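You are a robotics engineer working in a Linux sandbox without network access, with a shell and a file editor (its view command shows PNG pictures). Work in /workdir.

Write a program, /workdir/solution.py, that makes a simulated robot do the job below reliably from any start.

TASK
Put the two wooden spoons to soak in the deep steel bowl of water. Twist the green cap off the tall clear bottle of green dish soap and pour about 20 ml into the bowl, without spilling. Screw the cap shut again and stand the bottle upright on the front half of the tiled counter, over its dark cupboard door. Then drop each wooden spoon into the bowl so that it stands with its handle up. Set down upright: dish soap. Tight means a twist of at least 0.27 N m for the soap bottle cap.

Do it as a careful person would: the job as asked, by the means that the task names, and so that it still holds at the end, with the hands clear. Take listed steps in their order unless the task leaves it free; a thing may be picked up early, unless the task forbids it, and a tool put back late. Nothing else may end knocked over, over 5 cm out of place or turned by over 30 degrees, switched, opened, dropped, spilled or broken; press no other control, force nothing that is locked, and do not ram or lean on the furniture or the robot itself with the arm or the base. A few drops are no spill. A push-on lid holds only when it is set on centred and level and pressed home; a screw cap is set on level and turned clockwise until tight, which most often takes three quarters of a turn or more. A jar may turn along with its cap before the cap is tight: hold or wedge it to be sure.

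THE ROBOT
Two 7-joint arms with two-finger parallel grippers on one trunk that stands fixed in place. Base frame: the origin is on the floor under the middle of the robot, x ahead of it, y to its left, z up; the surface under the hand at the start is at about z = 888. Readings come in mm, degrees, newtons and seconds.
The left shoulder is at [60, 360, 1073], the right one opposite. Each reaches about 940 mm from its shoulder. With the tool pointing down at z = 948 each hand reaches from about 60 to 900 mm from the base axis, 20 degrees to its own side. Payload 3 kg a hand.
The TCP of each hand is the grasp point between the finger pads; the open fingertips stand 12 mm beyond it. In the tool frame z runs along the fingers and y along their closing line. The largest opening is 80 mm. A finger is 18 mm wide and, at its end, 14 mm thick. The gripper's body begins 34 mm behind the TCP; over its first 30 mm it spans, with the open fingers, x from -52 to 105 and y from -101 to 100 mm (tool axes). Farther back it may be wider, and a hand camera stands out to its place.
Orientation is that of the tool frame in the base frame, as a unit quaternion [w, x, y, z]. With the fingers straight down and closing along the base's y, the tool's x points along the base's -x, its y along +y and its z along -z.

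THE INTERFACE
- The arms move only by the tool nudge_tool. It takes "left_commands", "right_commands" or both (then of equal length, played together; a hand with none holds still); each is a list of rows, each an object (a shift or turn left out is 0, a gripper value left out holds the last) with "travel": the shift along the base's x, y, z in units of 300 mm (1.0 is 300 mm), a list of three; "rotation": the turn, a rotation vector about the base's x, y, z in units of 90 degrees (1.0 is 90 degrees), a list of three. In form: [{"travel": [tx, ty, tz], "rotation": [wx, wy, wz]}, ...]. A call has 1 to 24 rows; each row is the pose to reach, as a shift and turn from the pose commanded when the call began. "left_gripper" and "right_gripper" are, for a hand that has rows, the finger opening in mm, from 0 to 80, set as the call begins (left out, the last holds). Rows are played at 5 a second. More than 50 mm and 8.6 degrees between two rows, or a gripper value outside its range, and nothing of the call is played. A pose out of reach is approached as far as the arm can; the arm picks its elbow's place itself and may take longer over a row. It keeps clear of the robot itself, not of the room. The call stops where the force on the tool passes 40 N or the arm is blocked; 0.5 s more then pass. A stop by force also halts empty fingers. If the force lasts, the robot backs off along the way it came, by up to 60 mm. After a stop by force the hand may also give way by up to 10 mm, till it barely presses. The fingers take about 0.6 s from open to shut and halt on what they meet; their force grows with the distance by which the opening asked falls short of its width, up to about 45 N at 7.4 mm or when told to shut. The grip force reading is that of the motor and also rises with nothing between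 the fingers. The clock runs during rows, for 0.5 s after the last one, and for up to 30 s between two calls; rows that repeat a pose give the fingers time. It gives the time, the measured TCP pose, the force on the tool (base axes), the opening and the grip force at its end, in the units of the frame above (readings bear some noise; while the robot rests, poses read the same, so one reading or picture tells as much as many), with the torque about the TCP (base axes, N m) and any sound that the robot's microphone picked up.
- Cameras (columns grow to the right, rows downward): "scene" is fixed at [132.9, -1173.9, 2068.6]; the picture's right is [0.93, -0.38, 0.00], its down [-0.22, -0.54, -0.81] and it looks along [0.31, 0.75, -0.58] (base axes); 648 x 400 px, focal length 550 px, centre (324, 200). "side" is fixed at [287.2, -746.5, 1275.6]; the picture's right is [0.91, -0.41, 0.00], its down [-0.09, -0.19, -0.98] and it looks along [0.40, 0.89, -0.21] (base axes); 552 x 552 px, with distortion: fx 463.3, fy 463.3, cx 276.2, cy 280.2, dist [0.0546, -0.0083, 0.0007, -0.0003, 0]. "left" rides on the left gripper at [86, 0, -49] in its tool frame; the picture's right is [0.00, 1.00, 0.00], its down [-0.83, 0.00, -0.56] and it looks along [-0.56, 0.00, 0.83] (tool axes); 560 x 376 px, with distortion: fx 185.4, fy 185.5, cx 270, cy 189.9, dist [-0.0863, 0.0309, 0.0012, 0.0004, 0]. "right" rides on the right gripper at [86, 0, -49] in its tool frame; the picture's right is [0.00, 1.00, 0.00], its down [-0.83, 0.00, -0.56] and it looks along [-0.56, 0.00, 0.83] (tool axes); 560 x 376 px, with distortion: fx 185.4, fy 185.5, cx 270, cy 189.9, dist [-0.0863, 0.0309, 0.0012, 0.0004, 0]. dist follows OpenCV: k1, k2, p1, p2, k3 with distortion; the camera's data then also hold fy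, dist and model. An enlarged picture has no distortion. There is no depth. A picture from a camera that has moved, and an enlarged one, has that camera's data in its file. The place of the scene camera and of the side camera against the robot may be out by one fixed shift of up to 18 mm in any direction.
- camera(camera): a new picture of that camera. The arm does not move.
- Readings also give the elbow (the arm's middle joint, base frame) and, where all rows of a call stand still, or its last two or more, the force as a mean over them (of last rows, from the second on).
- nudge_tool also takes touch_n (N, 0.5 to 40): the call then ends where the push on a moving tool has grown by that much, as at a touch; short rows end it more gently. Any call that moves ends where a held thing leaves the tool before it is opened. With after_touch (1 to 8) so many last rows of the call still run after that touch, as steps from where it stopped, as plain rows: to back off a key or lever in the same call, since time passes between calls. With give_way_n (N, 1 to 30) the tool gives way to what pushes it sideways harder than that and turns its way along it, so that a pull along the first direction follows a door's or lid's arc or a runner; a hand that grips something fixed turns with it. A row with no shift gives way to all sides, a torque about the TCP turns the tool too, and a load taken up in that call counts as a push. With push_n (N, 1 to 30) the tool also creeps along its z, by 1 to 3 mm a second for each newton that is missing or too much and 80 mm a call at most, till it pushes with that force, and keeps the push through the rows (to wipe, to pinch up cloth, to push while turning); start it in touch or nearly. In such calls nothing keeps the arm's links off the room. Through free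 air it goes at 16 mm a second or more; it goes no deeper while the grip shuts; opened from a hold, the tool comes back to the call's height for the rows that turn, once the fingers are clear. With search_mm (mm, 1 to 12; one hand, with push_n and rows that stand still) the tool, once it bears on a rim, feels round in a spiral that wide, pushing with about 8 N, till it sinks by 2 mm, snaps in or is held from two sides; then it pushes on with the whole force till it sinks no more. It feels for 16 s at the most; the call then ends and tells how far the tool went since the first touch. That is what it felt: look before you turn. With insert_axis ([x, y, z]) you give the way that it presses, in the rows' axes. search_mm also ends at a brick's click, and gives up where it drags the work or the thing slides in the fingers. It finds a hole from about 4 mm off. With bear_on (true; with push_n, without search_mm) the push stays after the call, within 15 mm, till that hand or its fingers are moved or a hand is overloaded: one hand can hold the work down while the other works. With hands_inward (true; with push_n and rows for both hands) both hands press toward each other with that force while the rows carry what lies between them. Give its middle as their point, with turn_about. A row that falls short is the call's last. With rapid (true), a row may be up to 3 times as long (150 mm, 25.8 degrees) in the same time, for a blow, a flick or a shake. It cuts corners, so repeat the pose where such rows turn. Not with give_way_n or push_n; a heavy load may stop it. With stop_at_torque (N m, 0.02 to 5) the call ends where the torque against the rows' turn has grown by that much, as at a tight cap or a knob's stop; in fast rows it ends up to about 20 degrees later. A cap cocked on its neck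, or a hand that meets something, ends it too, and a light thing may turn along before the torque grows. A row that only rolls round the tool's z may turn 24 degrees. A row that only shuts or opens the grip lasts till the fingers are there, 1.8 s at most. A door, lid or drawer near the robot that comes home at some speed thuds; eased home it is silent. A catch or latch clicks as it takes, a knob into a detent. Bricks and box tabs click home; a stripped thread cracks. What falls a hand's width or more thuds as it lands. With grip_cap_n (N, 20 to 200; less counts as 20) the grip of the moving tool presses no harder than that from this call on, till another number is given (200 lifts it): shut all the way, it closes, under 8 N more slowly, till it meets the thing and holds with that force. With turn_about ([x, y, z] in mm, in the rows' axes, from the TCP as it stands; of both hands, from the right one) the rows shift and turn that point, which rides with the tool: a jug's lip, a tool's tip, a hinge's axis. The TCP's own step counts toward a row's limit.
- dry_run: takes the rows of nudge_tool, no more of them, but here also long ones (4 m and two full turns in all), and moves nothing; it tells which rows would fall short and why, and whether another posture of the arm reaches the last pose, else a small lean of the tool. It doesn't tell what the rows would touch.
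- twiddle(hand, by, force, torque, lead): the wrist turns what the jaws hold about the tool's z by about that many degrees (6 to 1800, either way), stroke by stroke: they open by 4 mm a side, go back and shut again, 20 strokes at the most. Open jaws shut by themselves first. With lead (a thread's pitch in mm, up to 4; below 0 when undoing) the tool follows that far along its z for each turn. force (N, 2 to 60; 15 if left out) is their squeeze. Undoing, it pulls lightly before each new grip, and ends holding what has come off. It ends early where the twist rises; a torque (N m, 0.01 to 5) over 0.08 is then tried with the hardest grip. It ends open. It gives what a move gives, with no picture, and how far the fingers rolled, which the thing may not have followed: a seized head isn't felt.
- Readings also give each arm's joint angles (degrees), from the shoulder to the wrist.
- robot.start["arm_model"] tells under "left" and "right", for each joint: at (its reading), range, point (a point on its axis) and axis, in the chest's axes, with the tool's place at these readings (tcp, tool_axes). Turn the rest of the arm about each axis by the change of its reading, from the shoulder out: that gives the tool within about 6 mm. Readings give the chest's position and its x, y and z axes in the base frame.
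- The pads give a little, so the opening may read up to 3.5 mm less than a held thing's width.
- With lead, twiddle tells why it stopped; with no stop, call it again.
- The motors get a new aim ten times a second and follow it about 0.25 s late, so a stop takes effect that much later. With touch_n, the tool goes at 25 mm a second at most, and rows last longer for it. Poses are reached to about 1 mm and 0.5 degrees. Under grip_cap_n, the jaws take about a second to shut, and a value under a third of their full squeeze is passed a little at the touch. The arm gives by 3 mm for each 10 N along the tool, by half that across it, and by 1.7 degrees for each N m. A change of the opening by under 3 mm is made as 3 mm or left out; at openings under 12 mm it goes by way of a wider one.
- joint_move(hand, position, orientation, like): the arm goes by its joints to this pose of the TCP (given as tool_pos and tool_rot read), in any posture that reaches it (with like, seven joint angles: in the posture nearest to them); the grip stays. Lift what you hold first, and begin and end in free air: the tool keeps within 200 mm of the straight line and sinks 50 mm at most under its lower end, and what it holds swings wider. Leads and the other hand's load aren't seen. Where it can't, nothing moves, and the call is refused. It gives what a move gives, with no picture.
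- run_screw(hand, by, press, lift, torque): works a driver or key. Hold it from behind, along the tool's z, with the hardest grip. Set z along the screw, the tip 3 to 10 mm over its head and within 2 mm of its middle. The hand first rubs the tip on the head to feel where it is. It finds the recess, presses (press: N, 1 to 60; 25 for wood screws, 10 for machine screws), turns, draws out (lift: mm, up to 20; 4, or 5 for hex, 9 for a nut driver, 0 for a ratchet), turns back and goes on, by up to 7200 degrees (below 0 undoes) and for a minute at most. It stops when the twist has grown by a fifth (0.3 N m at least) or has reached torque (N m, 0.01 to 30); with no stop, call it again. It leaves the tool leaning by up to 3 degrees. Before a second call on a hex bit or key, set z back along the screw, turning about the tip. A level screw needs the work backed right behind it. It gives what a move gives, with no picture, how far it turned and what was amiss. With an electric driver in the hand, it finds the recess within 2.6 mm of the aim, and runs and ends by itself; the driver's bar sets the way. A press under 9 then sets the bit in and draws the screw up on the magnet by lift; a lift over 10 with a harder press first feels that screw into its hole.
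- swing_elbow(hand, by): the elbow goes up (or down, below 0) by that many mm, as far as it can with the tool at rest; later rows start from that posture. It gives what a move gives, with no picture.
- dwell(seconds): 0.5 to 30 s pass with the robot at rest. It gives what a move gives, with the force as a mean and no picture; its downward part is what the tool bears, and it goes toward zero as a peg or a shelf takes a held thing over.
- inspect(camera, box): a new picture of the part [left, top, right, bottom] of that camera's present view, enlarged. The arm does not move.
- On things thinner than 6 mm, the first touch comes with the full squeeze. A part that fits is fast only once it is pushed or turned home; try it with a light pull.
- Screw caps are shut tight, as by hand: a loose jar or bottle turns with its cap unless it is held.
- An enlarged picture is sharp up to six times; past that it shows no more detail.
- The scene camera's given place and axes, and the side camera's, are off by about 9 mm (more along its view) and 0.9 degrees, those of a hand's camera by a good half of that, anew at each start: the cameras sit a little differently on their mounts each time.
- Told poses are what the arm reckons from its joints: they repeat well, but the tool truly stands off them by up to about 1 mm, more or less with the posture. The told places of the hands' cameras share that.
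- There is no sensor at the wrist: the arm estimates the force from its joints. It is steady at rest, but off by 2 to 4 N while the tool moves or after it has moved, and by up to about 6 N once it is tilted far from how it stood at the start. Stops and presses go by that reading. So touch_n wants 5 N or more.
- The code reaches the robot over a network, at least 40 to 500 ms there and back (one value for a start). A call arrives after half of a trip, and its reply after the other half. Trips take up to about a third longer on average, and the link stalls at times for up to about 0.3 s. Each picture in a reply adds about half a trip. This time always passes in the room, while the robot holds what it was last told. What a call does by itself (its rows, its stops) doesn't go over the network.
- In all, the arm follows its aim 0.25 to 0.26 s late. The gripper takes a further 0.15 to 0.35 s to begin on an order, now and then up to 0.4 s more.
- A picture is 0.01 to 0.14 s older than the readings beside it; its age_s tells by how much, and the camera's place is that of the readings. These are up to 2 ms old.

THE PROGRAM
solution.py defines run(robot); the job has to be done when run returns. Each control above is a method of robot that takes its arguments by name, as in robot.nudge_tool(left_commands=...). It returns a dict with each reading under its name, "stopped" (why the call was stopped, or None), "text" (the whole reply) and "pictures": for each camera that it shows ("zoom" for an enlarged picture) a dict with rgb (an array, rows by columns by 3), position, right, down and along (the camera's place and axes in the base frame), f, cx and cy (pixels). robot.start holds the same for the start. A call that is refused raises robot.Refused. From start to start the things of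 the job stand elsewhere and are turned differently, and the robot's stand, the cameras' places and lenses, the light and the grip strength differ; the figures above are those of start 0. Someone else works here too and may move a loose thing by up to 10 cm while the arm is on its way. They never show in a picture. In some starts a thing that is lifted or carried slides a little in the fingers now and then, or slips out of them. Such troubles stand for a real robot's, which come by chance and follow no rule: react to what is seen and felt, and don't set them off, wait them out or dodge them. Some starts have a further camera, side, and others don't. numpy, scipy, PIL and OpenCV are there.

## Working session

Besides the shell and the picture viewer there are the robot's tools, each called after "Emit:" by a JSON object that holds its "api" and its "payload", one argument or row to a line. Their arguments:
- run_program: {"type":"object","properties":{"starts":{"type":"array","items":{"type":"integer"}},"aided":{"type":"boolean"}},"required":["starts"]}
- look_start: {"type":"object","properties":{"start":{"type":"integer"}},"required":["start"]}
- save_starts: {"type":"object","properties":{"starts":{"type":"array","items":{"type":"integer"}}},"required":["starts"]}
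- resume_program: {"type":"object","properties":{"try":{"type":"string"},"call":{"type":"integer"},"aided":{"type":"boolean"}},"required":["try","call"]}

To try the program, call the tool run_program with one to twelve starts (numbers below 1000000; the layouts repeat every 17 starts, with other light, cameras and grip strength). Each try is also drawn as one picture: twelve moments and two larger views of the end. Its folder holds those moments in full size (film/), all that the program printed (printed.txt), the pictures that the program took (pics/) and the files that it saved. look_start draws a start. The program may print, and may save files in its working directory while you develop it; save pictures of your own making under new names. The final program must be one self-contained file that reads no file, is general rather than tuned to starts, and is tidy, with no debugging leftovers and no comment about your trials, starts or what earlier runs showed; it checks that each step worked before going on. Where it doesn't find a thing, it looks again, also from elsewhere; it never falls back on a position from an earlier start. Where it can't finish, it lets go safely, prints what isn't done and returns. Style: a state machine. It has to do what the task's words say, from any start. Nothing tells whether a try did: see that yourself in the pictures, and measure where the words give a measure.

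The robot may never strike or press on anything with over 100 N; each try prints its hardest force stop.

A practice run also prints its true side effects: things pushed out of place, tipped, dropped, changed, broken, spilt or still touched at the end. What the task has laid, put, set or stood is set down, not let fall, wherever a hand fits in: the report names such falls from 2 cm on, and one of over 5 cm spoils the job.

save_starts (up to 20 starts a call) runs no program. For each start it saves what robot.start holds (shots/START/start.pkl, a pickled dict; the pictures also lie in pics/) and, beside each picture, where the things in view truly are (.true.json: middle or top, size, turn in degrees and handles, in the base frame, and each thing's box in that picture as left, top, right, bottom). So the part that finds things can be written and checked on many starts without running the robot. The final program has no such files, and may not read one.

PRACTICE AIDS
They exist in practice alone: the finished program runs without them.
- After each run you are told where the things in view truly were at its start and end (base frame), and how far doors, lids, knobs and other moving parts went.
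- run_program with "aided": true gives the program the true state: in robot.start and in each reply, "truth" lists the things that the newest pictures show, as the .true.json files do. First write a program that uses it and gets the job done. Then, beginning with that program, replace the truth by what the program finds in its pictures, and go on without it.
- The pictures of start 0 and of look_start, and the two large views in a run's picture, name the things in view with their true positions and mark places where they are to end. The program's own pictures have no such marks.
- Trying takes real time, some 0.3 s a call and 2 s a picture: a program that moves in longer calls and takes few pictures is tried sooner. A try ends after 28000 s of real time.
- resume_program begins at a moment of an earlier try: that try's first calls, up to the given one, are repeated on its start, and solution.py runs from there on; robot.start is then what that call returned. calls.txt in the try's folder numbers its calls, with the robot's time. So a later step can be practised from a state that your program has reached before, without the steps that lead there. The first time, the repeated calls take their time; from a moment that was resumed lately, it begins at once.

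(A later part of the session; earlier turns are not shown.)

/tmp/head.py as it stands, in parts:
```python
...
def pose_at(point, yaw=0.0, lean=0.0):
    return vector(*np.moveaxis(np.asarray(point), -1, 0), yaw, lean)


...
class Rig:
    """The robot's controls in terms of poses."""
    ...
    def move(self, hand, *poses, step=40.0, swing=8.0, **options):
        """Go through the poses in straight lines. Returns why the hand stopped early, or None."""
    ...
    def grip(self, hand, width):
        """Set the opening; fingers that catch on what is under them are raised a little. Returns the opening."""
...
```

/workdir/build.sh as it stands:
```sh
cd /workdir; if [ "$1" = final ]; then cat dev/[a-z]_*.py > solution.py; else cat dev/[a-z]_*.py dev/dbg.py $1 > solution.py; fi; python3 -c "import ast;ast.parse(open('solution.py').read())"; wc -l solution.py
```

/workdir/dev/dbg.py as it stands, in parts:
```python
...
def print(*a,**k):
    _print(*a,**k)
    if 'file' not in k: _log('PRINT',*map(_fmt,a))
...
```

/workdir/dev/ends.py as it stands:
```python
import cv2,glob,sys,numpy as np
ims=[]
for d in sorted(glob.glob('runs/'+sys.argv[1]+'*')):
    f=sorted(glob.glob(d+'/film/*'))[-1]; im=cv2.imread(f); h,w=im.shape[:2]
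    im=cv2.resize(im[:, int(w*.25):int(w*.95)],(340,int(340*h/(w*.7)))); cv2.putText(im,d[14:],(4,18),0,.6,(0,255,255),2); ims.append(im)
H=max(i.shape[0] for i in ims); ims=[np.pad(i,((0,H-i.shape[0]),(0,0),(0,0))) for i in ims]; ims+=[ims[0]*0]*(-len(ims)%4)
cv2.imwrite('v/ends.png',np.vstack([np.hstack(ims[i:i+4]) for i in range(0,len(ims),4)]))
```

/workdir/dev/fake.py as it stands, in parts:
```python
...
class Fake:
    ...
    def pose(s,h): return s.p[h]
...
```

View /workdir/v/ends.png

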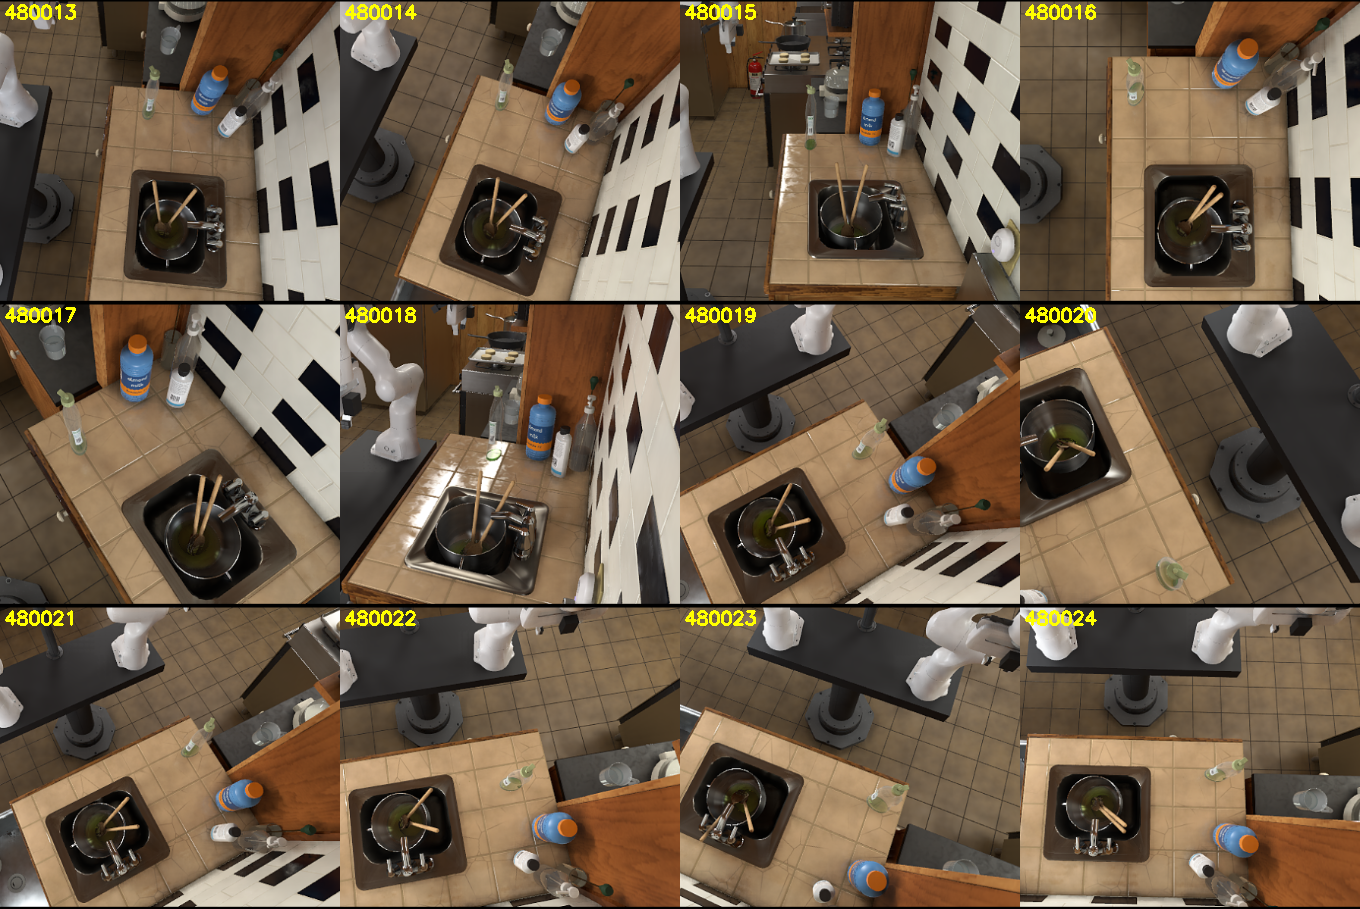

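View /workdir/runs/057_start480023/film.png

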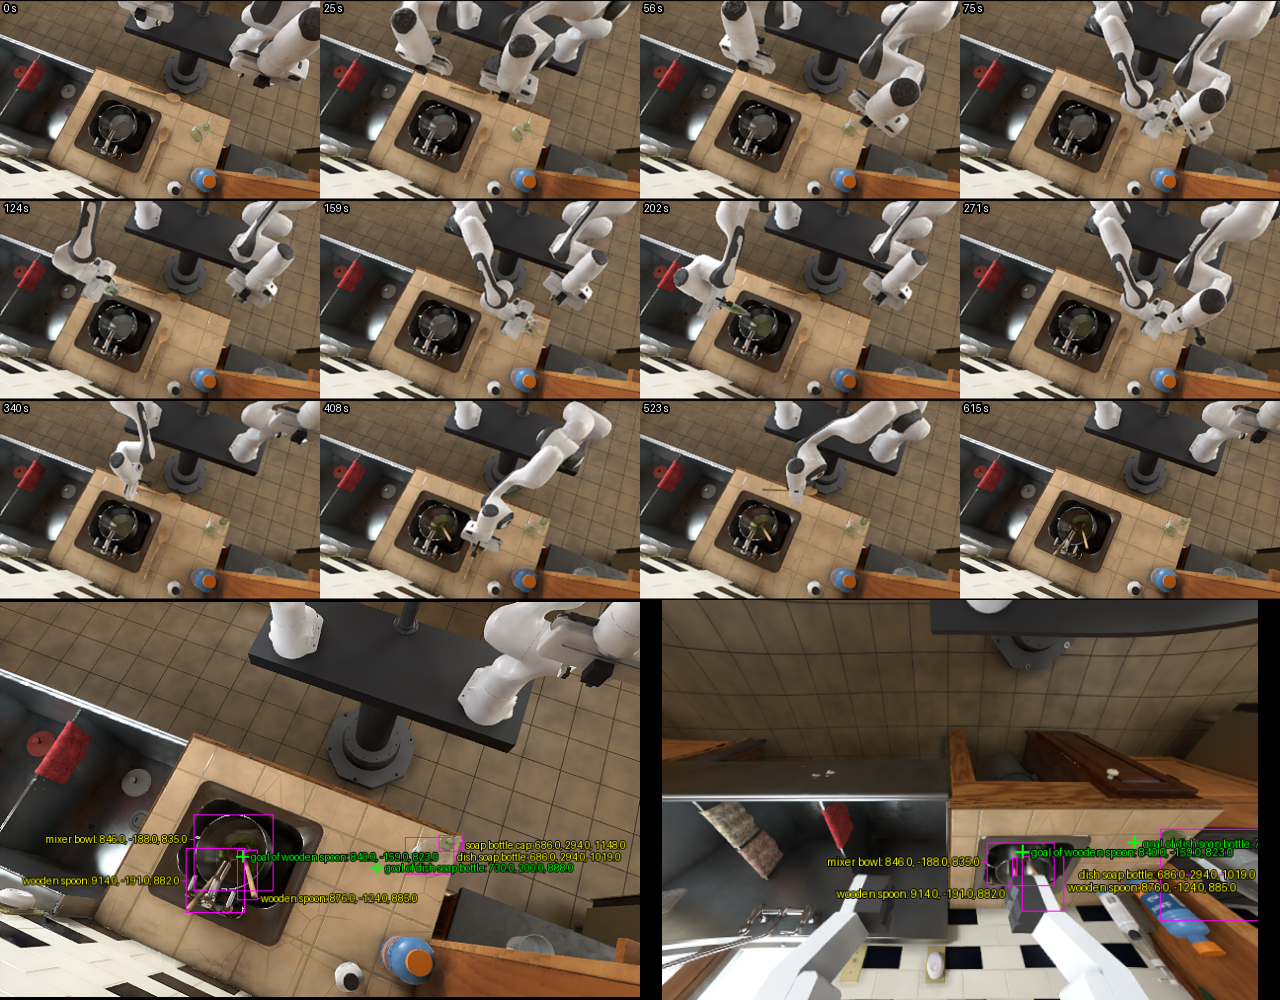

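Emit:
{"api": "run_program", "payload": {
  "starts": [480025,480026,480027,480028,480029,480030,480031,480032,480033,480034,480035,480036]
}}

```text
start 480025: the program ran to its end; ended at 620 s after 266 calls; force stops 0; side effects: none; picture: runs/058_start480025/film.png
truly, at the start (base frame, mm): dish soap bottle middle [577.0, 227.0, 1019.0], turned 41.0 degrees; mixer bowl middle [738.0, -187.0, 835.0], turned -90.0 degrees; tiled counter top [630.0, 200.0, 888.0], turned -90.0 degrees; wooden spoon middle [527.0, -150.0, 896.0], turned 108.0 degrees; wooden spoon middle [778.0, 126.0, 896.0], turned -129.0 degrees; soap bottle cap middle [577.0, 227.0, 1148.0], turned 41.0 degrees; bottle cap middle [856.0, 318.0, 1118.0], turned -90.0 degrees; microwave timer dial middle [670.0, 657.0, 1397.0], turned to 0.0 degrees (shut 0.0, open 300.0)
truly, at the end (base frame, mm): dish soap bottle middle [659.0, 253.0, 1019.0], turned 79.0 degrees; mixer bowl middle [735.0, -188.0, 835.0], turned -87.0 degrees; tiled counter top [630.0, 200.0, 888.0], turned -90.0 degrees; wooden spoon middle [760.0, -126.0, 889.0], turned -118.0 degrees; wooden spoon middle [697.0, -120.0, 892.0], turned -70.0 degrees; soap bottle cap middle [659.0, 253.0, 1148.0], turned 120.0 degrees; microwave timer dial middle [670.0, 657.0, 1397.0], turned to 0.0 degrees (shut 0.0, open 300.0)
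truly, parts that move: microwave timer dial turns from 0 (shut) to 300 (open) degrees: 0 at the start, 0 to 0 on the way, 0 at the end; hand sink cold tap turns from 0 (shut) to 90 (open) degrees: 0 at the start, 0 to 0 on the way, 0 at the end; hand sink hot tap turns from 0 (shut) to 90 (open) degrees: 0 at the start, 0 to 0 on the way, 0 at the end; hand soap pump slides from 0 (shut) to 13 (open) mm: -0 at the start, -0 to -0 on the way, -0 at the end
Done, with 20 ml of soap.

start 480026: the program ran to its end; ended at 540 s after 250 calls; force stops 0; side effects: none; picture: runs/058_start480026/film.png
truly, at the start (base frame, mm): dish soap bottle middle [733.0, 171.0, 1019.0], turned -101.0 degrees; mixer bowl middle [838.0, -238.0, 835.0], turned -90.0 degrees; tiled counter top [730.0, 150.0, 888.0], turned -90.0 degrees; wooden spoon middle [633.0, -269.0, 896.0], turned -73.0 degrees; wooden spoon middle [912.0, 39.0, 896.0], turned 14.0 degrees; soap bottle cap middle [733.0, 171.0, 1148.0], turned -101.0 degrees
truly, at the end (base frame, mm): dish soap bottle middle [661.0, 242.0, 1019.0], turned 87.0 degrees; mixer bowl middle [835.0, -238.0, 835.0], turned -87.0 degrees; tiled counter top [730.0, 150.0, 888.0], turned -90.0 degrees; wooden spoon middle [870.0, -182.0, 889.0], turned -129.0 degrees; wooden spoon middle [825.0, -166.0, 892.0], turned -89.0 degrees; soap bottle cap middle [661.0, 242.0, 1148.0], turned 126.0 degrees
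truly, parts that move: hand sink cold tap turns from 0 (shut) to 90 (open) degrees: 0 at the start, 0 to 0 on the way, 0 at the end; hand sink hot tap turns from 0 (shut) to 90 (open) degrees: 0 at the start, 0 to 0 on the way, 0 at the end; hand soap pump slides from 0 (shut) to 13 (open) mm: -0 at the start, -0 to -0 on the way, -0 at the end
Done, with 20 ml of soap.

start 480027: the program ran to its end; ended at 550 s after 231 calls; force stops 0; side effects: none; picture: runs/058_start480027/film.png
truly, at the start (base frame, mm): dish soap bottle middle [684.0, 277.0, 1019.0], turned 140.0 degrees; mixer bowl middle [788.0, -138.0, 835.0], turned -90.0 degrees; tiled counter top [680.0, 250.0, 888.0], turned -90.0 degrees; wooden spoon middle [572.0, -19.0, 896.0], turned 94.0 degrees; wooden spoon middle [805.0, 209.0, 896.0], turned 85.0 degrees; soap bottle cap middle [684.0, 277.0, 1148.0], turned 140.0 degrees
truly, at the end (base frame, mm): dish soap bottle middle [662.0, 318.0, 1019.0], turned 81.0 degrees; mixer bowl middle [785.0, -138.0, 835.0], turned -87.0 degrees; tiled counter top [680.0, 250.0, 888.0], turned -90.0 degrees; wooden spoon middle [803.0, -70.0, 890.0], turned -103.0 degrees; wooden spoon middle [750.0, -71.0, 888.0], turned -66.0 degrees; soap bottle cap middle [662.0, 318.0, 1148.0], turned 130.0 degrees
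truly, parts that move: hand sink cold tap turns from 0 (shut) to 90 (open) degrees: 0 at the start, 0 to 0 on the way, 0 at the end; hand sink hot tap turns from 0 (shut) to 90 (open) degrees: 0 at the start, 0 to 0 on the way, 0 at the end; hand soap pump slides from 0 (shut) to 13 (open) mm: -0 at the start, -0 to -0 on the way, -0 at the end; microwave timer dial turns from 0 (shut) to 300 (open) degrees: 0 at the start, 0 to 0 on the way, 0 at the end
Done, with 19 ml of soap.

start 480028: the program ran to its end; ended at 462 s after 226 calls; force stops 0; side effects: none; picture: runs/058_start480028/film.png
truly, at the start (base frame, mm): dish soap bottle middle [595.0, 233.0, 1019.0], turned -15.0 degrees; mixer bowl middle [738.0, -187.0, 835.0], turned -90.0 degrees; tiled counter top [630.0, 200.0, 888.0], turned -90.0 degrees; wooden spoon middle [547.0, -33.0, 896.0], turned -111.0 degrees; wooden spoon middle [717.0, 181.0, 896.0], turned 97.0 degrees; soap bottle cap middle [595.0, 233.0, 1148.0], turned -15.0 degrees; microwave timer dial middle [670.0, 657.0, 1397.0], turned to 0.0 degrees (shut 0.0, open 300.0); microwave power dial middle [670.0, 657.0, 1494.0], turned to 180.0 degrees (shut 0.0, open 180.0); bottle cap middle [855.0, 318.0, 1118.0], turned -90.0 degrees
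truly, at the end (base frame, mm): dish soap bottle middle [604.0, 290.0, 1019.0], turned 71.0 degrees; mixer bowl middle [735.0, -188.0, 835.0], turned -86.0 degrees; tiled counter top [630.0, 200.0, 888.0], turned -90.0 degrees; wooden spoon middle [759.0, -125.0, 889.0], turned -116.0 degrees; wooden spoon middle [698.0, -121.0, 891.0], turned -67.0 degrees; soap bottle cap middle [604.0, 290.0, 1148.0], turned 109.0 degrees; microwave timer dial middle [670.0, 657.0, 1397.0], turned to 0.0 degrees (shut 0.0, open 300.0)
truly, parts that move: microwave timer dial turns from 0 (shut) to 300 (open) degrees: 0 at the start, 0 to 0 on the way, 0 at the end; microwave power dial turns from 0 (shut) to 180 (open) degrees: 180 at the start, 180 to 180 on the way, 180 at the end; hand sink cold tap turns from 0 (shut) to 90 (open) degrees: 0 at the start, 0 to 0 on the way, 0 at the end; hand sink hot tap turns from 0 (shut) to 90 (open) degrees: 0 at the start, 0 to 0 on the way, 0 at the end; hand soap pump slides from 0 (shut) to 13 (open) mm: -0 at the start, -0 to -0 on the way, -0 at the end
Done, with 18 ml of soap.

start 480029: the program ran to its end; ended at 508 s after 239 calls; force stops 0; side effects: none; picture: runs/058_start480029/film.png
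truly, at the start (base frame, mm): dish soap bottle middle [631.0, 208.0, 1019.0], turned 1.0 degrees; mixer bowl middle [738.0, -187.0, 835.0], turned -90.0 degrees; tiled counter top [630.0, 200.0, 888.0], turned -90.0 degrees; wooden spoon middle [514.0, 32.0, 896.0], turned -91.0 degrees; wooden spoon middle [867.0, 113.0, 896.0], turned -3.0 degrees; soap bottle cap middle [631.0, 208.0, 1148.0], turned 1.0 degrees; bottle cap middle [818.0, 318.0, 1118.0], turned -90.0 degrees
truly, at the end (base frame, mm): dish soap bottle middle [664.0, 258.0, 1019.0], turned 80.0 degrees; mixer bowl middle [735.0, -188.0, 835.0], turned -88.0 degrees; tiled counter top [630.0, 200.0, 888.0], turned -90.0 degrees; wooden spoon middle [759.0, -125.0, 889.0], turned -121.0 degrees; wooden spoon middle [691.0, -117.0, 897.0], turned -73.0 degrees; soap bottle cap middle [664.0, 258.0, 1148.0], turned 119.0 degrees
truly, parts that move: hand sink cold tap turns from 0 (shut) to 90 (open) degrees: 0 at the start, 0 to 0 on the way, 0 at the end; hand sink hot tap turns from 0 (shut) to 90 (open) degrees: 0 at the start, 0 to 0 on the way, 0 at the end; hand soap pump slides from 0 (shut) to 13 (open) mm: -0 at the start, -0 to -0 on the way, -0 at the end
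Done, with 19 ml of soap.

start 480030: the program ran to its end; ended at 496 s after 225 calls; force stops 0; side effects: none; picture: runs/058_start480030/film.png
truly, at the start (base frame, mm): dish soap bottle middle [571.0, 267.0, 1019.0], turned 27.0 degrees; mixer bowl middle [738.0, -138.0, 835.0], turned -90.0 degrees; tiled counter top [630.0, 250.0, 888.0], turned -90.0 degrees; wooden spoon middle [544.0, -145.0, 896.0], turned 74.0 degrees; wooden spoon middle [789.0, 136.0, 896.0], turned -171.0 degrees; soap bottle cap middle [571.0, 267.0, 1148.0], turned 27.0 degrees; bottle cap middle [847.0, 368.0, 1118.0], turned -90.0 degrees; almond milk bottle middle [847.0, 368.0, 1000.0], turned -90.0 degrees; microwave timer dial middle [671.0, 706.0, 1397.0], turned to 0.0 degrees (shut 0.0, open 300.0)
truly, at the end (base frame, mm): dish soap bottle middle [641.0, 321.0, 1019.0], turned 79.0 degrees; mixer bowl middle [735.0, -138.0, 835.0], turned -87.0 degrees; tiled counter top [630.0, 250.0, 888.0], turned -90.0 degrees; wooden spoon middle [753.0, -68.0, 892.0], turned -93.0 degrees; wooden spoon middle [702.0, -73.0, 886.0], turned -62.0 degrees; soap bottle cap middle [641.0, 321.0, 1148.0], turned 129.0 degrees
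truly, parts that move: microwave timer dial turns from 0 (shut) to 300 (open) degrees: 0 at the start, 0 to 0 on the way, 0 at the end; hand sink cold tap turns from 0 (shut) to 90 (open) degrees: 0 at the start, 0 to 0 on the way, 0 at the end; hand sink hot tap turns from 0 (shut) to 90 (open) degrees: 0 at the start, 0 to 0 on the way, 0 at the end; hand soap pump slides from 0 (shut) to 13 (open) mm: -0 at the start, -0 to -0 on the way, -0 at the end
Done, with 21 ml of soap.

start 480031: the program ran to its end; ended at 455 s after 220 calls; force stops 0; side effects: none; picture: runs/058_start480031/film.png
truly, at the start (base frame, mm): dish soap bottle middle [662.0, 156.0, 1019.0], turned -174.0 degrees; mixer bowl middle [788.0, -237.0, 835.0], turned -90.0 degrees; tiled counter top [680.0, 150.0, 888.0], turned -90.0 degrees; wooden spoon middle [564.0, -214.0, 896.0], turned -90.0 degrees; wooden spoon middle [907.0, 56.0, 896.0], turned 175.0 degrees; soap bottle cap middle [662.0, 156.0, 1148.0], turned -174.0 degrees
truly, at the end (base frame, mm): dish soap bottle middle [668.0, 244.0, 1019.0], turned 90.0 degrees; mixer bowl middle [785.0, -238.0, 835.0], turned -87.0 degrees; tiled counter top [680.0, 150.0, 888.0], turned -90.0 degrees; wooden spoon middle [800.0, -170.0, 889.0], turned -112.0 degrees; wooden spoon middle [756.0, -169.0, 893.0], turned -75.0 degrees; soap bottle cap middle [668.0, 244.0, 1148.0], turned 129.0 degrees
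truly, parts that move: hand sink cold tap turns from 0 (shut) to 90 (open) degrees: 0 at the start, 0 to 0 on the way, 0 at the end; hand sink hot tap turns from 0 (shut) to 90 (open) degrees: 0 at the start, 0 to 0 on the way, 0 at the end; hand soap pump slides from 0 (shut) to 13 (open) mm: -0 at the start, -0 to -0 on the way, -0 at the end; microwave timer dial turns from 0 (shut) to 300 (open) degrees: 0 at the start, 0 to 0 on the way, 0 at the end
Done, with 19 ml of soap.

start 480032: the program ran to its end; ended at 474 s after 223 calls; force stops 0; side effects: none; picture: runs/058_start480032/film.png
truly, at the start (base frame, mm): dish soap bottle middle [681.0, 251.0, 1019.0], turned 175.0 degrees; mixer bowl middle [788.0, -138.0, 835.0], turned -90.0 degrees; tiled counter top [680.0, 250.0, 888.0], turned -90.0 degrees; wooden spoon middle [596.0, -235.0, 896.0], turned 103.0 degrees; wooden spoon middle [826.0, 122.0, 896.0], turned 1.0 degrees; soap bottle cap middle [681.0, 251.0, 1148.0], turned 175.0 degrees
truly, at the end (base frame, mm): dish soap bottle middle [656.0, 297.0, 1019.0], turned 78.0 degrees; mixer bowl middle [785.0, -138.0, 835.0], turned -87.0 degrees; tiled counter top [680.0, 250.0, 888.0], turned -90.0 degrees; wooden spoon middle [801.0, -71.0, 889.0], turned -111.0 degrees; wooden spoon middle [747.0, -71.0, 891.0], turned -68.0 degrees; soap bottle cap middle [656.0, 297.0, 1148.0], turned 117.0 degrees
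truly, parts that move: hand sink cold tap turns from 0 (shut) to 90 (open) degrees: 0 at the start, 0 to 0 on the way, 0 at the end; hand sink hot tap turns from 0 (shut) to 90 (open) degrees: 0 at the start, 0 to 0 on the way, 0 at the end; hand soap pump slides from 0 (shut) to 13 (open) mm: -0 at the start, -0 to -0 on the way, -0 at the end
Done, with 19 ml of soap.

start 480033: the program ran to its end; ended at 683 s after 324 calls; force stops 0; side effects: none; picture: runs/058_start480033/film.png
truly, at the start (base frame, mm): dish soap bottle middle [746.0, 265.0, 1019.0], turned -15.0 degrees; mixer bowl middle [838.0, -138.0, 835.0], turned -90.0 degrees; tiled counter top [730.0, 250.0, 888.0], turned -90.0 degrees; wooden spoon middle [667.0, 11.0, 896.0], turned -87.0 degrees; wooden spoon middle [919.0, 122.0, 896.0], turned -5.0 degrees; soap bottle cap middle [746.0, 265.0, 1148.0], turned -15.0 degrees
truly, at the end (base frame, mm): dish soap bottle middle [672.0, 345.0, 1019.0], turned 71.0 degrees; mixer bowl middle [835.0, -138.0, 835.0], turned -88.0 degrees; tiled counter top [730.0, 250.0, 888.0], turned -90.0 degrees; wooden spoon middle [859.0, -73.0, 891.0], turned -112.0 degrees; wooden spoon middle [855.0, -83.0, 898.0], turned -120.0 degrees; soap bottle cap middle [672.0, 345.0, 1148.0], turned 87.0 degrees
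truly, parts that move: hand sink cold tap turns from 0 (shut) to 90 (open) degrees: 0 at the start, 0 to 0 on the way, 0 at the end; hand sink hot tap turns from 0 (shut) to 90 (open) degrees: 0 at the start, 0 to 0 on the way, 0 at the end; hand soap pump slides from 0 (shut) to 13 (open) mm: -0 at the start, -0 to -0 on the way, -0 at the end; microwave timer dial turns from 0 (shut) to 300 (open) degrees: 0 at the start, 0 to 0 on the way, 0 at the end
shift spoon: the right hand did not arrive (stopped in row 6 (right hand): the held thing left the tool; the commanded pose is now the measured one)
shift spoon: the left hand did not arrive (stopped in row 5 (left hand): the held thing left the tool; the commanded pose is now the measured one)
Done, with 18 ml of soap.

start 480034: the program ran to its end; ended at 662 s after 297 calls; force stops 0; side effects: none; picture: runs/058_start480034/film.png
truly, at the start (base frame, mm): dish soap bottle middle [690.0, 204.0, 1019.0], turned 145.0 degrees; mixer bowl middle [788.0, -187.0, 835.0], turned -90.0 degrees; tiled counter top [680.0, 200.0, 888.0], turned -90.0 degrees; wooden spoon middle [601.0, -61.0, 896.0], turned 70.0 degrees; wooden spoon middle [911.0, 64.0, 896.0], turned -12.0 degrees; soap bottle cap middle [690.0, 204.0, 1148.0], turned 145.0 degrees; microwave timer dial middle [720.0, 657.0, 1397.0], turned to 0.0 degrees (shut 0.0, open 300.0); microwave power dial middle [720.0, 657.0, 1494.0], turned to 180.0 degrees (shut 0.0, open 180.0); bottle cap middle [885.0, 318.0, 1118.0], turned -90.0 degrees
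truly, at the end (base frame, mm): dish soap bottle middle [651.0, 250.0, 1019.0], turned 70.0 degrees; mixer bowl middle [789.0, -188.0, 835.0], turned -88.0 degrees; tiled counter top [680.0, 200.0, 888.0], turned -90.0 degrees; wooden spoon middle [813.0, -123.0, 888.0], turned -122.0 degrees; wooden spoon middle [855.0, -187.0, 889.0], turned -178.0 degrees; soap bottle cap middle [651.0, 250.0, 1148.0], turned 106.0 degrees
truly, parts that move: microwave timer dial turns from 0 (shut) to 300 (open) degrees: 0 at the start, 0 to 0 on the way, 0 at the end; microwave power dial turns from 0 (shut) to 180 (open) degrees: 180 at the start, 180 to 180 on the way, 180 at the end; hand sink cold tap turns from 0 (shut) to 90 (open) degrees: 0 at the start, 0 to 0 on the way, 0 at the end; hand sink hot tap turns from 0 (shut) to 90 (open) degrees: 0 at the start, 0 to 0 on the way, 0 at the end; hand soap pump slides from 0 (shut) to 13 (open) mm: -0 at the start, -0 to -0 on the way, -0 at the end
shift spoon: the spoon is no longer where it lay
Done, with 20 ml of soap.

start 480035: the program ran to its end; ended at 471 s after 230 calls; force stops 0; side effects: none; picture: runs/058_start480035/film.png
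truly, at the start (base frame, mm): dish soap bottle middle [430.0, 162.0, 1019.0], turned 61.0 degrees; mixer bowl middle [538.0, -238.0, 835.0], turned -90.0 degrees; tiled counter top [430.0, 150.0, 888.0], turned -90.0 degrees; wooden spoon middle [365.0, -206.0, 896.0], turned -79.0 degrees; wooden spoon middle [783.0, -45.0, 896.0], turned -77.0 degrees; soap bottle cap middle [430.0, 162.0, 1148.0], turned 61.0 degrees; bottle cap middle [652.0, 268.0, 1118.0], turned -90.0 degrees; hand soap pump middle [804.0, 223.0, 1157.0], slid to -0.0 (shut 0.0, open 13.0); hand sink cold tap middle [679.0, -264.0, 947.0], turned to 0.0 degrees (shut 0.0, open 90.0); almond milk bottle middle [652.0, 268.0, 1000.0], turned -90.0 degrees; hand sink hot tap middle [679.0, -160.0, 947.0], turned to 0.0 degrees (shut 0.0, open 90.0); plug-in night light middle [827.0, -547.0, 1105.0], turned -90.0 degrees; microwave timer dial middle [471.0, 606.0, 1397.0], turned to 0.0 degrees (shut 0.0, open 300.0); microwave power dial middle [471.0, 606.0, 1494.0], turned to 180.0 degrees (shut 0.0, open 180.0); hand gel bottle middle [739.0, 164.0, 980.0], turned -50.0 degrees; hand soap bottle middle [805.0, 228.0, 1008.0], turned 170.0 degrees
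truly, at the end (base frame, mm): dish soap bottle middle [507.0, 213.0, 1019.0], turned 72.0 degrees; mixer bowl middle [535.0, -238.0, 835.0], turned -87.0 degrees; tiled counter top [430.0, 150.0, 888.0], turned -90.0 degrees; wooden spoon middle [504.0, -173.0, 885.0], turned -59.0 degrees; wooden spoon middle [572.0, -192.0, 893.0], turned -137.0 degrees; microwave timer dial middle [471.0, 606.0, 1397.0], turned to 0.0 degrees (shut 0.0, open 300.0); soap bottle cap middle [507.0, 213.0, 1148.0], turned 151.0 degrees; microwave power dial middle [471.0, 606.0, 1494.0], turned to 180.0 degrees (shut 0.0, open 180.0); bottle cap middle [652.0, 268.0, 1118.0], turned -90.0 degrees
truly, parts that move: hand soap pump slides from 0 (shut) to 13 (open) mm: -0 at the start, -0 to -0 on the way, -0 at the end; hand sink cold tap turns from 0 (shut) to 90 (open) degrees: 0 at the start, 0 to 0 on the way, 0 at the end; hand sink hot tap turns from 0 (shut) to 90 (open) degrees: 0 at the start, 0 to 0 on the way, 0 at the end; microwave timer dial turns from 0 (shut) to 300 (open) degrees: 0 at the start, 0 to 0 on the way, 0 at the end; microwave power dial turns from 0 (shut) to 180 (open) degrees: 180 at the start, 180 to 180 on the way, 180 at the end
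Done, with 19 ml of soap.

start 480036: the program ran to its end; ended at 518 s after 227 calls; force stops 0; side effects: none; picture: runs/058_start480036/film.png
truly, at the start (base frame, mm): dish soap bottle middle [642.0, 167.0, 1019.0], turned 137.0 degrees; mixer bowl middle [738.0, -238.0, 835.0], turned -90.0 degrees; tiled counter top [630.0, 150.0, 888.0], turned -90.0 degrees; wooden spoon middle [533.0, -175.0, 896.0], turned 70.0 degrees; wooden spoon middle [823.0, 0.0, 896.0], turned 178.0 degrees; soap bottle cap middle [642.0, 167.0, 1148.0], turned 137.0 degrees; bottle cap middle [821.0, 268.0, 1118.0], turned -90.0 degrees
truly, at the end (base frame, mm): dish soap bottle middle [662.0, 203.0, 1019.0], turned 80.0 degrees; mixer bowl middle [735.0, -238.0, 835.0], turned -87.0 degrees; tiled counter top [630.0, 150.0, 888.0], turned -90.0 degrees; wooden spoon middle [767.0, -180.0, 889.0], turned -128.0 degrees; wooden spoon middle [676.0, -188.0, 890.0], turned -47.0 degrees; microwave timer dial middle [671.0, 606.0, 1397.0], turned to 0.0 degrees (shut 0.0, open 300.0); soap bottle cap middle [662.0, 203.0, 1148.0], turned 120.0 degrees; microwave power dial middle [671.0, 606.0, 1494.0], turned to 180.0 degrees (shut 0.0, open 180.0)
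truly, parts that move: hand sink cold tap turns from 0 (shut) to 90 (open) degrees: 0 at the start, 0 to 0 on the way, 0 at the end; hand sink hot tap turns from 0 (shut) to 90 (open) degrees: 0 at the start, 0 to 0 on the way, 0 at the end; hand soap pump slides from 0 (shut) to 13 (open) mm: -0 at the start, -0 to -0 on the way, -0 at the end; microwave timer dial turns from 0 (shut) to 300 (open) degrees: 0 at the start, 0 to 0 on the way, 0 at the end; microwave power dial turns from 0 (shut) to 180 (open) degrees: 180 at the start, 180 to 180 on the way, 180 at the end
Done, with 18 ml of soap.
```

```bash
cd /workdir; python3 dev/ends.py 058; awk '/^def run\(robot\)/{c++} c>=2' runs/036*/solution.py | cut -c1-220 | tail -30; cat runs/036*/printed.txt | head -40; grep -n twiddle runs/058_start480035/calls.txt
```

```text
open [0.0, 0.07, 0.15] [('bottle', 71.0), ('le cap', 110.0), ('bottle', 170.0)]
shut [0.0, 0.07, 0.13] [('bottle', 71.0), ('le cap', 110.0), ('bottle', 170.0)]
-2 0.67 [('bottle', 70.0), ('le cap', 109.0), ('bottle', 170.0)]
-4 0.92 [('bottle', 70.0), ('le cap', 109.0), ('bottle', 170.0)]
-6 0.79 [('bottle', 71.0), ('le cap', 110.0), ('bottle', 170.0)]
0 -0.38 [('bottle', 72.0), ('le cap', 114.0), ('bottle', 170.0)]
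3 -0.26 [('bottle', 71.0), ('le cap', 119.0), ('bottle', 170.0)]
6 -0.21 [('bottle', 71.0), ('le cap', 122.0), ('bottle', 170.0)]
9 -0.14 [('bottle', 71.0), ('le cap', 125.0), ('bottle', 170.0)]
12 -0.13 [('bottle', 71.0), ('le cap', 128.0), ('bottle', 170.0)]
16 -0.02 [('bottle', 71.0), ('le cap', 132.0), ('bottle', 170.0)]
22 0.1 [('bottle', 70.0), ('le cap', 138.0), ('bottle', 170.0)]
30 0.01 [('bottle', 70.0), ('le cap', 146.0), ('bottle', 170.0)]
40 0.11 [('bottle', 70.0), ('le cap', 156.0), ('bottle', 170.0)]
55 0.15 [('bottle', 70.0), ('le cap', 171.0), ('bottle', 170.0)]
57:57 106.1 s twiddle
117:117 231.6 s twiddle
```

View /workdir/v/ends.png

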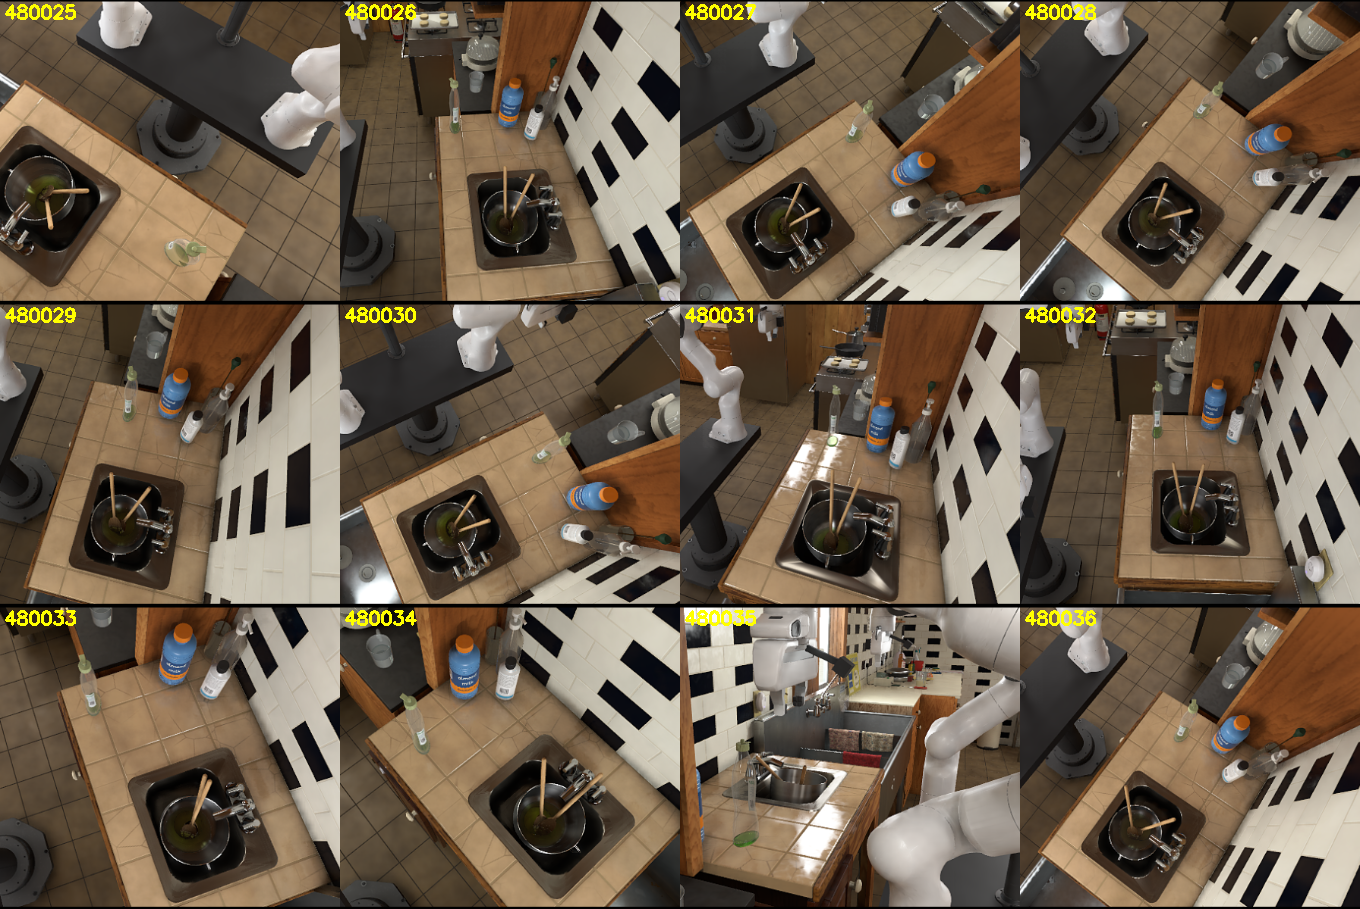

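```bash
cd /workdir && cat > /tmp/x.py <<'E'
def run(robot):
    rig=Rig(robot); p=rig.pose('left')
    def show(tag):
        r=robot.dwell(seconds=0.6); c=robot.camera(camera='left')
        print(tag,round(r['left_wrist_torque'][2],2),[(t['name'][-6:],t.get('yaw')) for t in c.get('truth',[]) if t['name'] in('dish soap bottle','soap bottle cap')])
    show('open'); rig.grip('left',0); show('shut')
    for a in (-2,-4,-6,0,3,6,9,14,22,35):
        rig.move('left',pose_at(p[:3],p[3]+a,p[4])); show(a)
E
sh build.sh /tmp/x.py
```

```text
1870 solution.py
```

Emit:
{"api": "resume_program", "payload": {
  "try": "058_start480035",
  "call": 117,
  "aided": true
}}

```text
start 480035: the program ran to its end; ended at 260 s after 35 calls; force stops 0; side effects: dish soap is still touched; dish soap/cap is still touched; picture: runs/059_start480035/film.png
truly, at the start (base frame, mm): dish soap bottle middle [430.0, 162.0, 1019.0], turned 61.0 degrees; mixer bowl middle [538.0, -238.0, 835.0], turned -90.0 degrees; tiled counter top [430.0, 150.0, 888.0], turned -90.0 degrees; wooden spoon middle [365.0, -206.0, 896.0], turned -79.0 degrees; wooden spoon middle [783.0, -45.0, 896.0], turned -77.0 degrees; soap bottle cap middle [430.0, 162.0, 1148.0], turned 61.0 degrees; bottle cap middle [652.0, 268.0, 1118.0], turned -90.0 degrees; hand soap pump middle [804.0, 223.0, 1157.0], slid to -0.0 (shut 0.0, open 13.0); hand sink cold tap middle [679.0, -264.0, 947.0], turned to 0.0 degrees (shut 0.0, open 90.0); almond milk bottle middle [652.0, 268.0, 1000.0], turned -90.0 degrees; hand sink hot tap middle [679.0, -160.0, 947.0], turned to 0.0 degrees (shut 0.0, open 90.0); plug-in night light middle [827.0, -547.0, 1105.0], turned -90.0 degrees; microwave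 timer dial middle [471.0, 606.0, 1397.0], turned to 0.0 degrees (shut 0.0, open 300.0); microwave power dial middle [471.0, 606.0, 1494.0], turned to 180.0 degrees (shut 0.0, open 180.0); hand gel bottle middle [739.0, 164.0, 980.0], turned -50.0 degrees; hand soap bottle middle [805.0, 228.0, 1008.0], turned 170.0 degrees
truly, at the end (base frame, mm): dish soap bottle middle [509.0, 212.0, 1019.0], turned 77.0 degrees; mixer bowl middle [535.0, -238.0, 835.0], turned -88.0 degrees; tiled counter top [430.0, 150.0, 888.0], turned -90.0 degrees; wooden spoon middle [365.0, -206.0, 896.0], turned -79.0 degrees; wooden spoon middle [783.0, -45.0, 896.0], turned -77.0 degrees; soap bottle cap middle [509.0, 212.0, 1149.0], turned -165.0 degrees; bottle cap middle [652.0, 268.0, 1118.0], turned -90.0 degrees; almond milk bottle middle [652.0, 268.0, 1000.0], turned -90.0 degrees; hand gel bottle middle [739.0, 164.0, 980.0], turned -50.0 degrees; hand soap pump middle [804.0, 223.0, 1157.0], slid to -0.0 (shut 0.0, open 13.0); hand soap bottle middle [805.0, 228.0, 1008.0], turned 170.0 degrees; bottle brush middle [805.0, 298.0, 1052.0], turned -90.0 degrees; small jar middle [805.0, 298.0, 953.0], turned -90.0 degrees; small water jug middle [511.0, 568.0, 915.0], turned 60.0 degrees; frozen hash brown middle [700.0, 530.0, 876.0], turned -10.0 degrees; hand sink hot tap middle [679.0, -160.0, 947.0], turned to 0.0 degrees (shut 0.0, open 90.0)
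truly, parts that move: hand soap pump slides from 0 (shut) to 13 (open) mm: -0 at the start, -0 to -0 on the way, -0 at the end; hand sink cold tap turns from 0 (shut) to 90 (open) degrees: 0 at the start, 0 to 0 on the way, 0 at the end; hand sink hot tap turns from 0 (shut) to 90 (open) degrees: 0 at the start, 0 to 0 on the way, 0 at the end; microwave timer dial turns from 0 (shut) to 300 (open) degrees: 0 at the start, 0 to 0 on the way, 0 at the end; microwave power dial turns from 0 (shut) to 180 (open) degrees: 180 at the start, 180 to 180 on the way, 180 at the end
open -0.01 [('bottle', 77.0), ('le cap', 157.0)]
shut -0.03 [('bottle', 77.0), ('le cap', 157.0)]
-2 0.53 [('bottle', 76.0), ('le cap', 155.0)]
-4 1.03 [('bottle', 75.0), ('le cap', 154.0)]
-6 1.13 [('bottle', 75.0), ('le cap', 154.0)]
0 -0.26 [('bottle', 78.0), ('le cap', 157.0)]
3 -0.31 [('bottle', 78.0), ('le cap', 163.0)]
6 -0.56 [('bottle', 78.0), ('le cap', 166.0)]
9 -0.28 [('bottle', 78.0), ('le cap', 169.0)]
14 -0.21 [('bottle', 78.0), ('le cap', 174.0)]
22 0.08 [('bottle', 77.0), ('le cap', -178.0)]
35 -0.07 [('bottle', 77.0), ('le cap', -165.0)]
```

```bash
cd /workdir && sh build.sh final && cmp solution.py runs/final_v5.py && cmp solution.py runs/058_start480036/solution.py && echo same; grep -n "open(\|pickle\|truth\|import " solution.py; grep -n -i "trial\|earlier run\|start [0-9]\|debug" solution.py
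```

```text
1777 solution.py
same
6:import contextlib
8:import cv2
9:import numpy as np
10:from scipy import ndimage, optimize, spatial
11:from scipy.spatial.transform import Rotation
```

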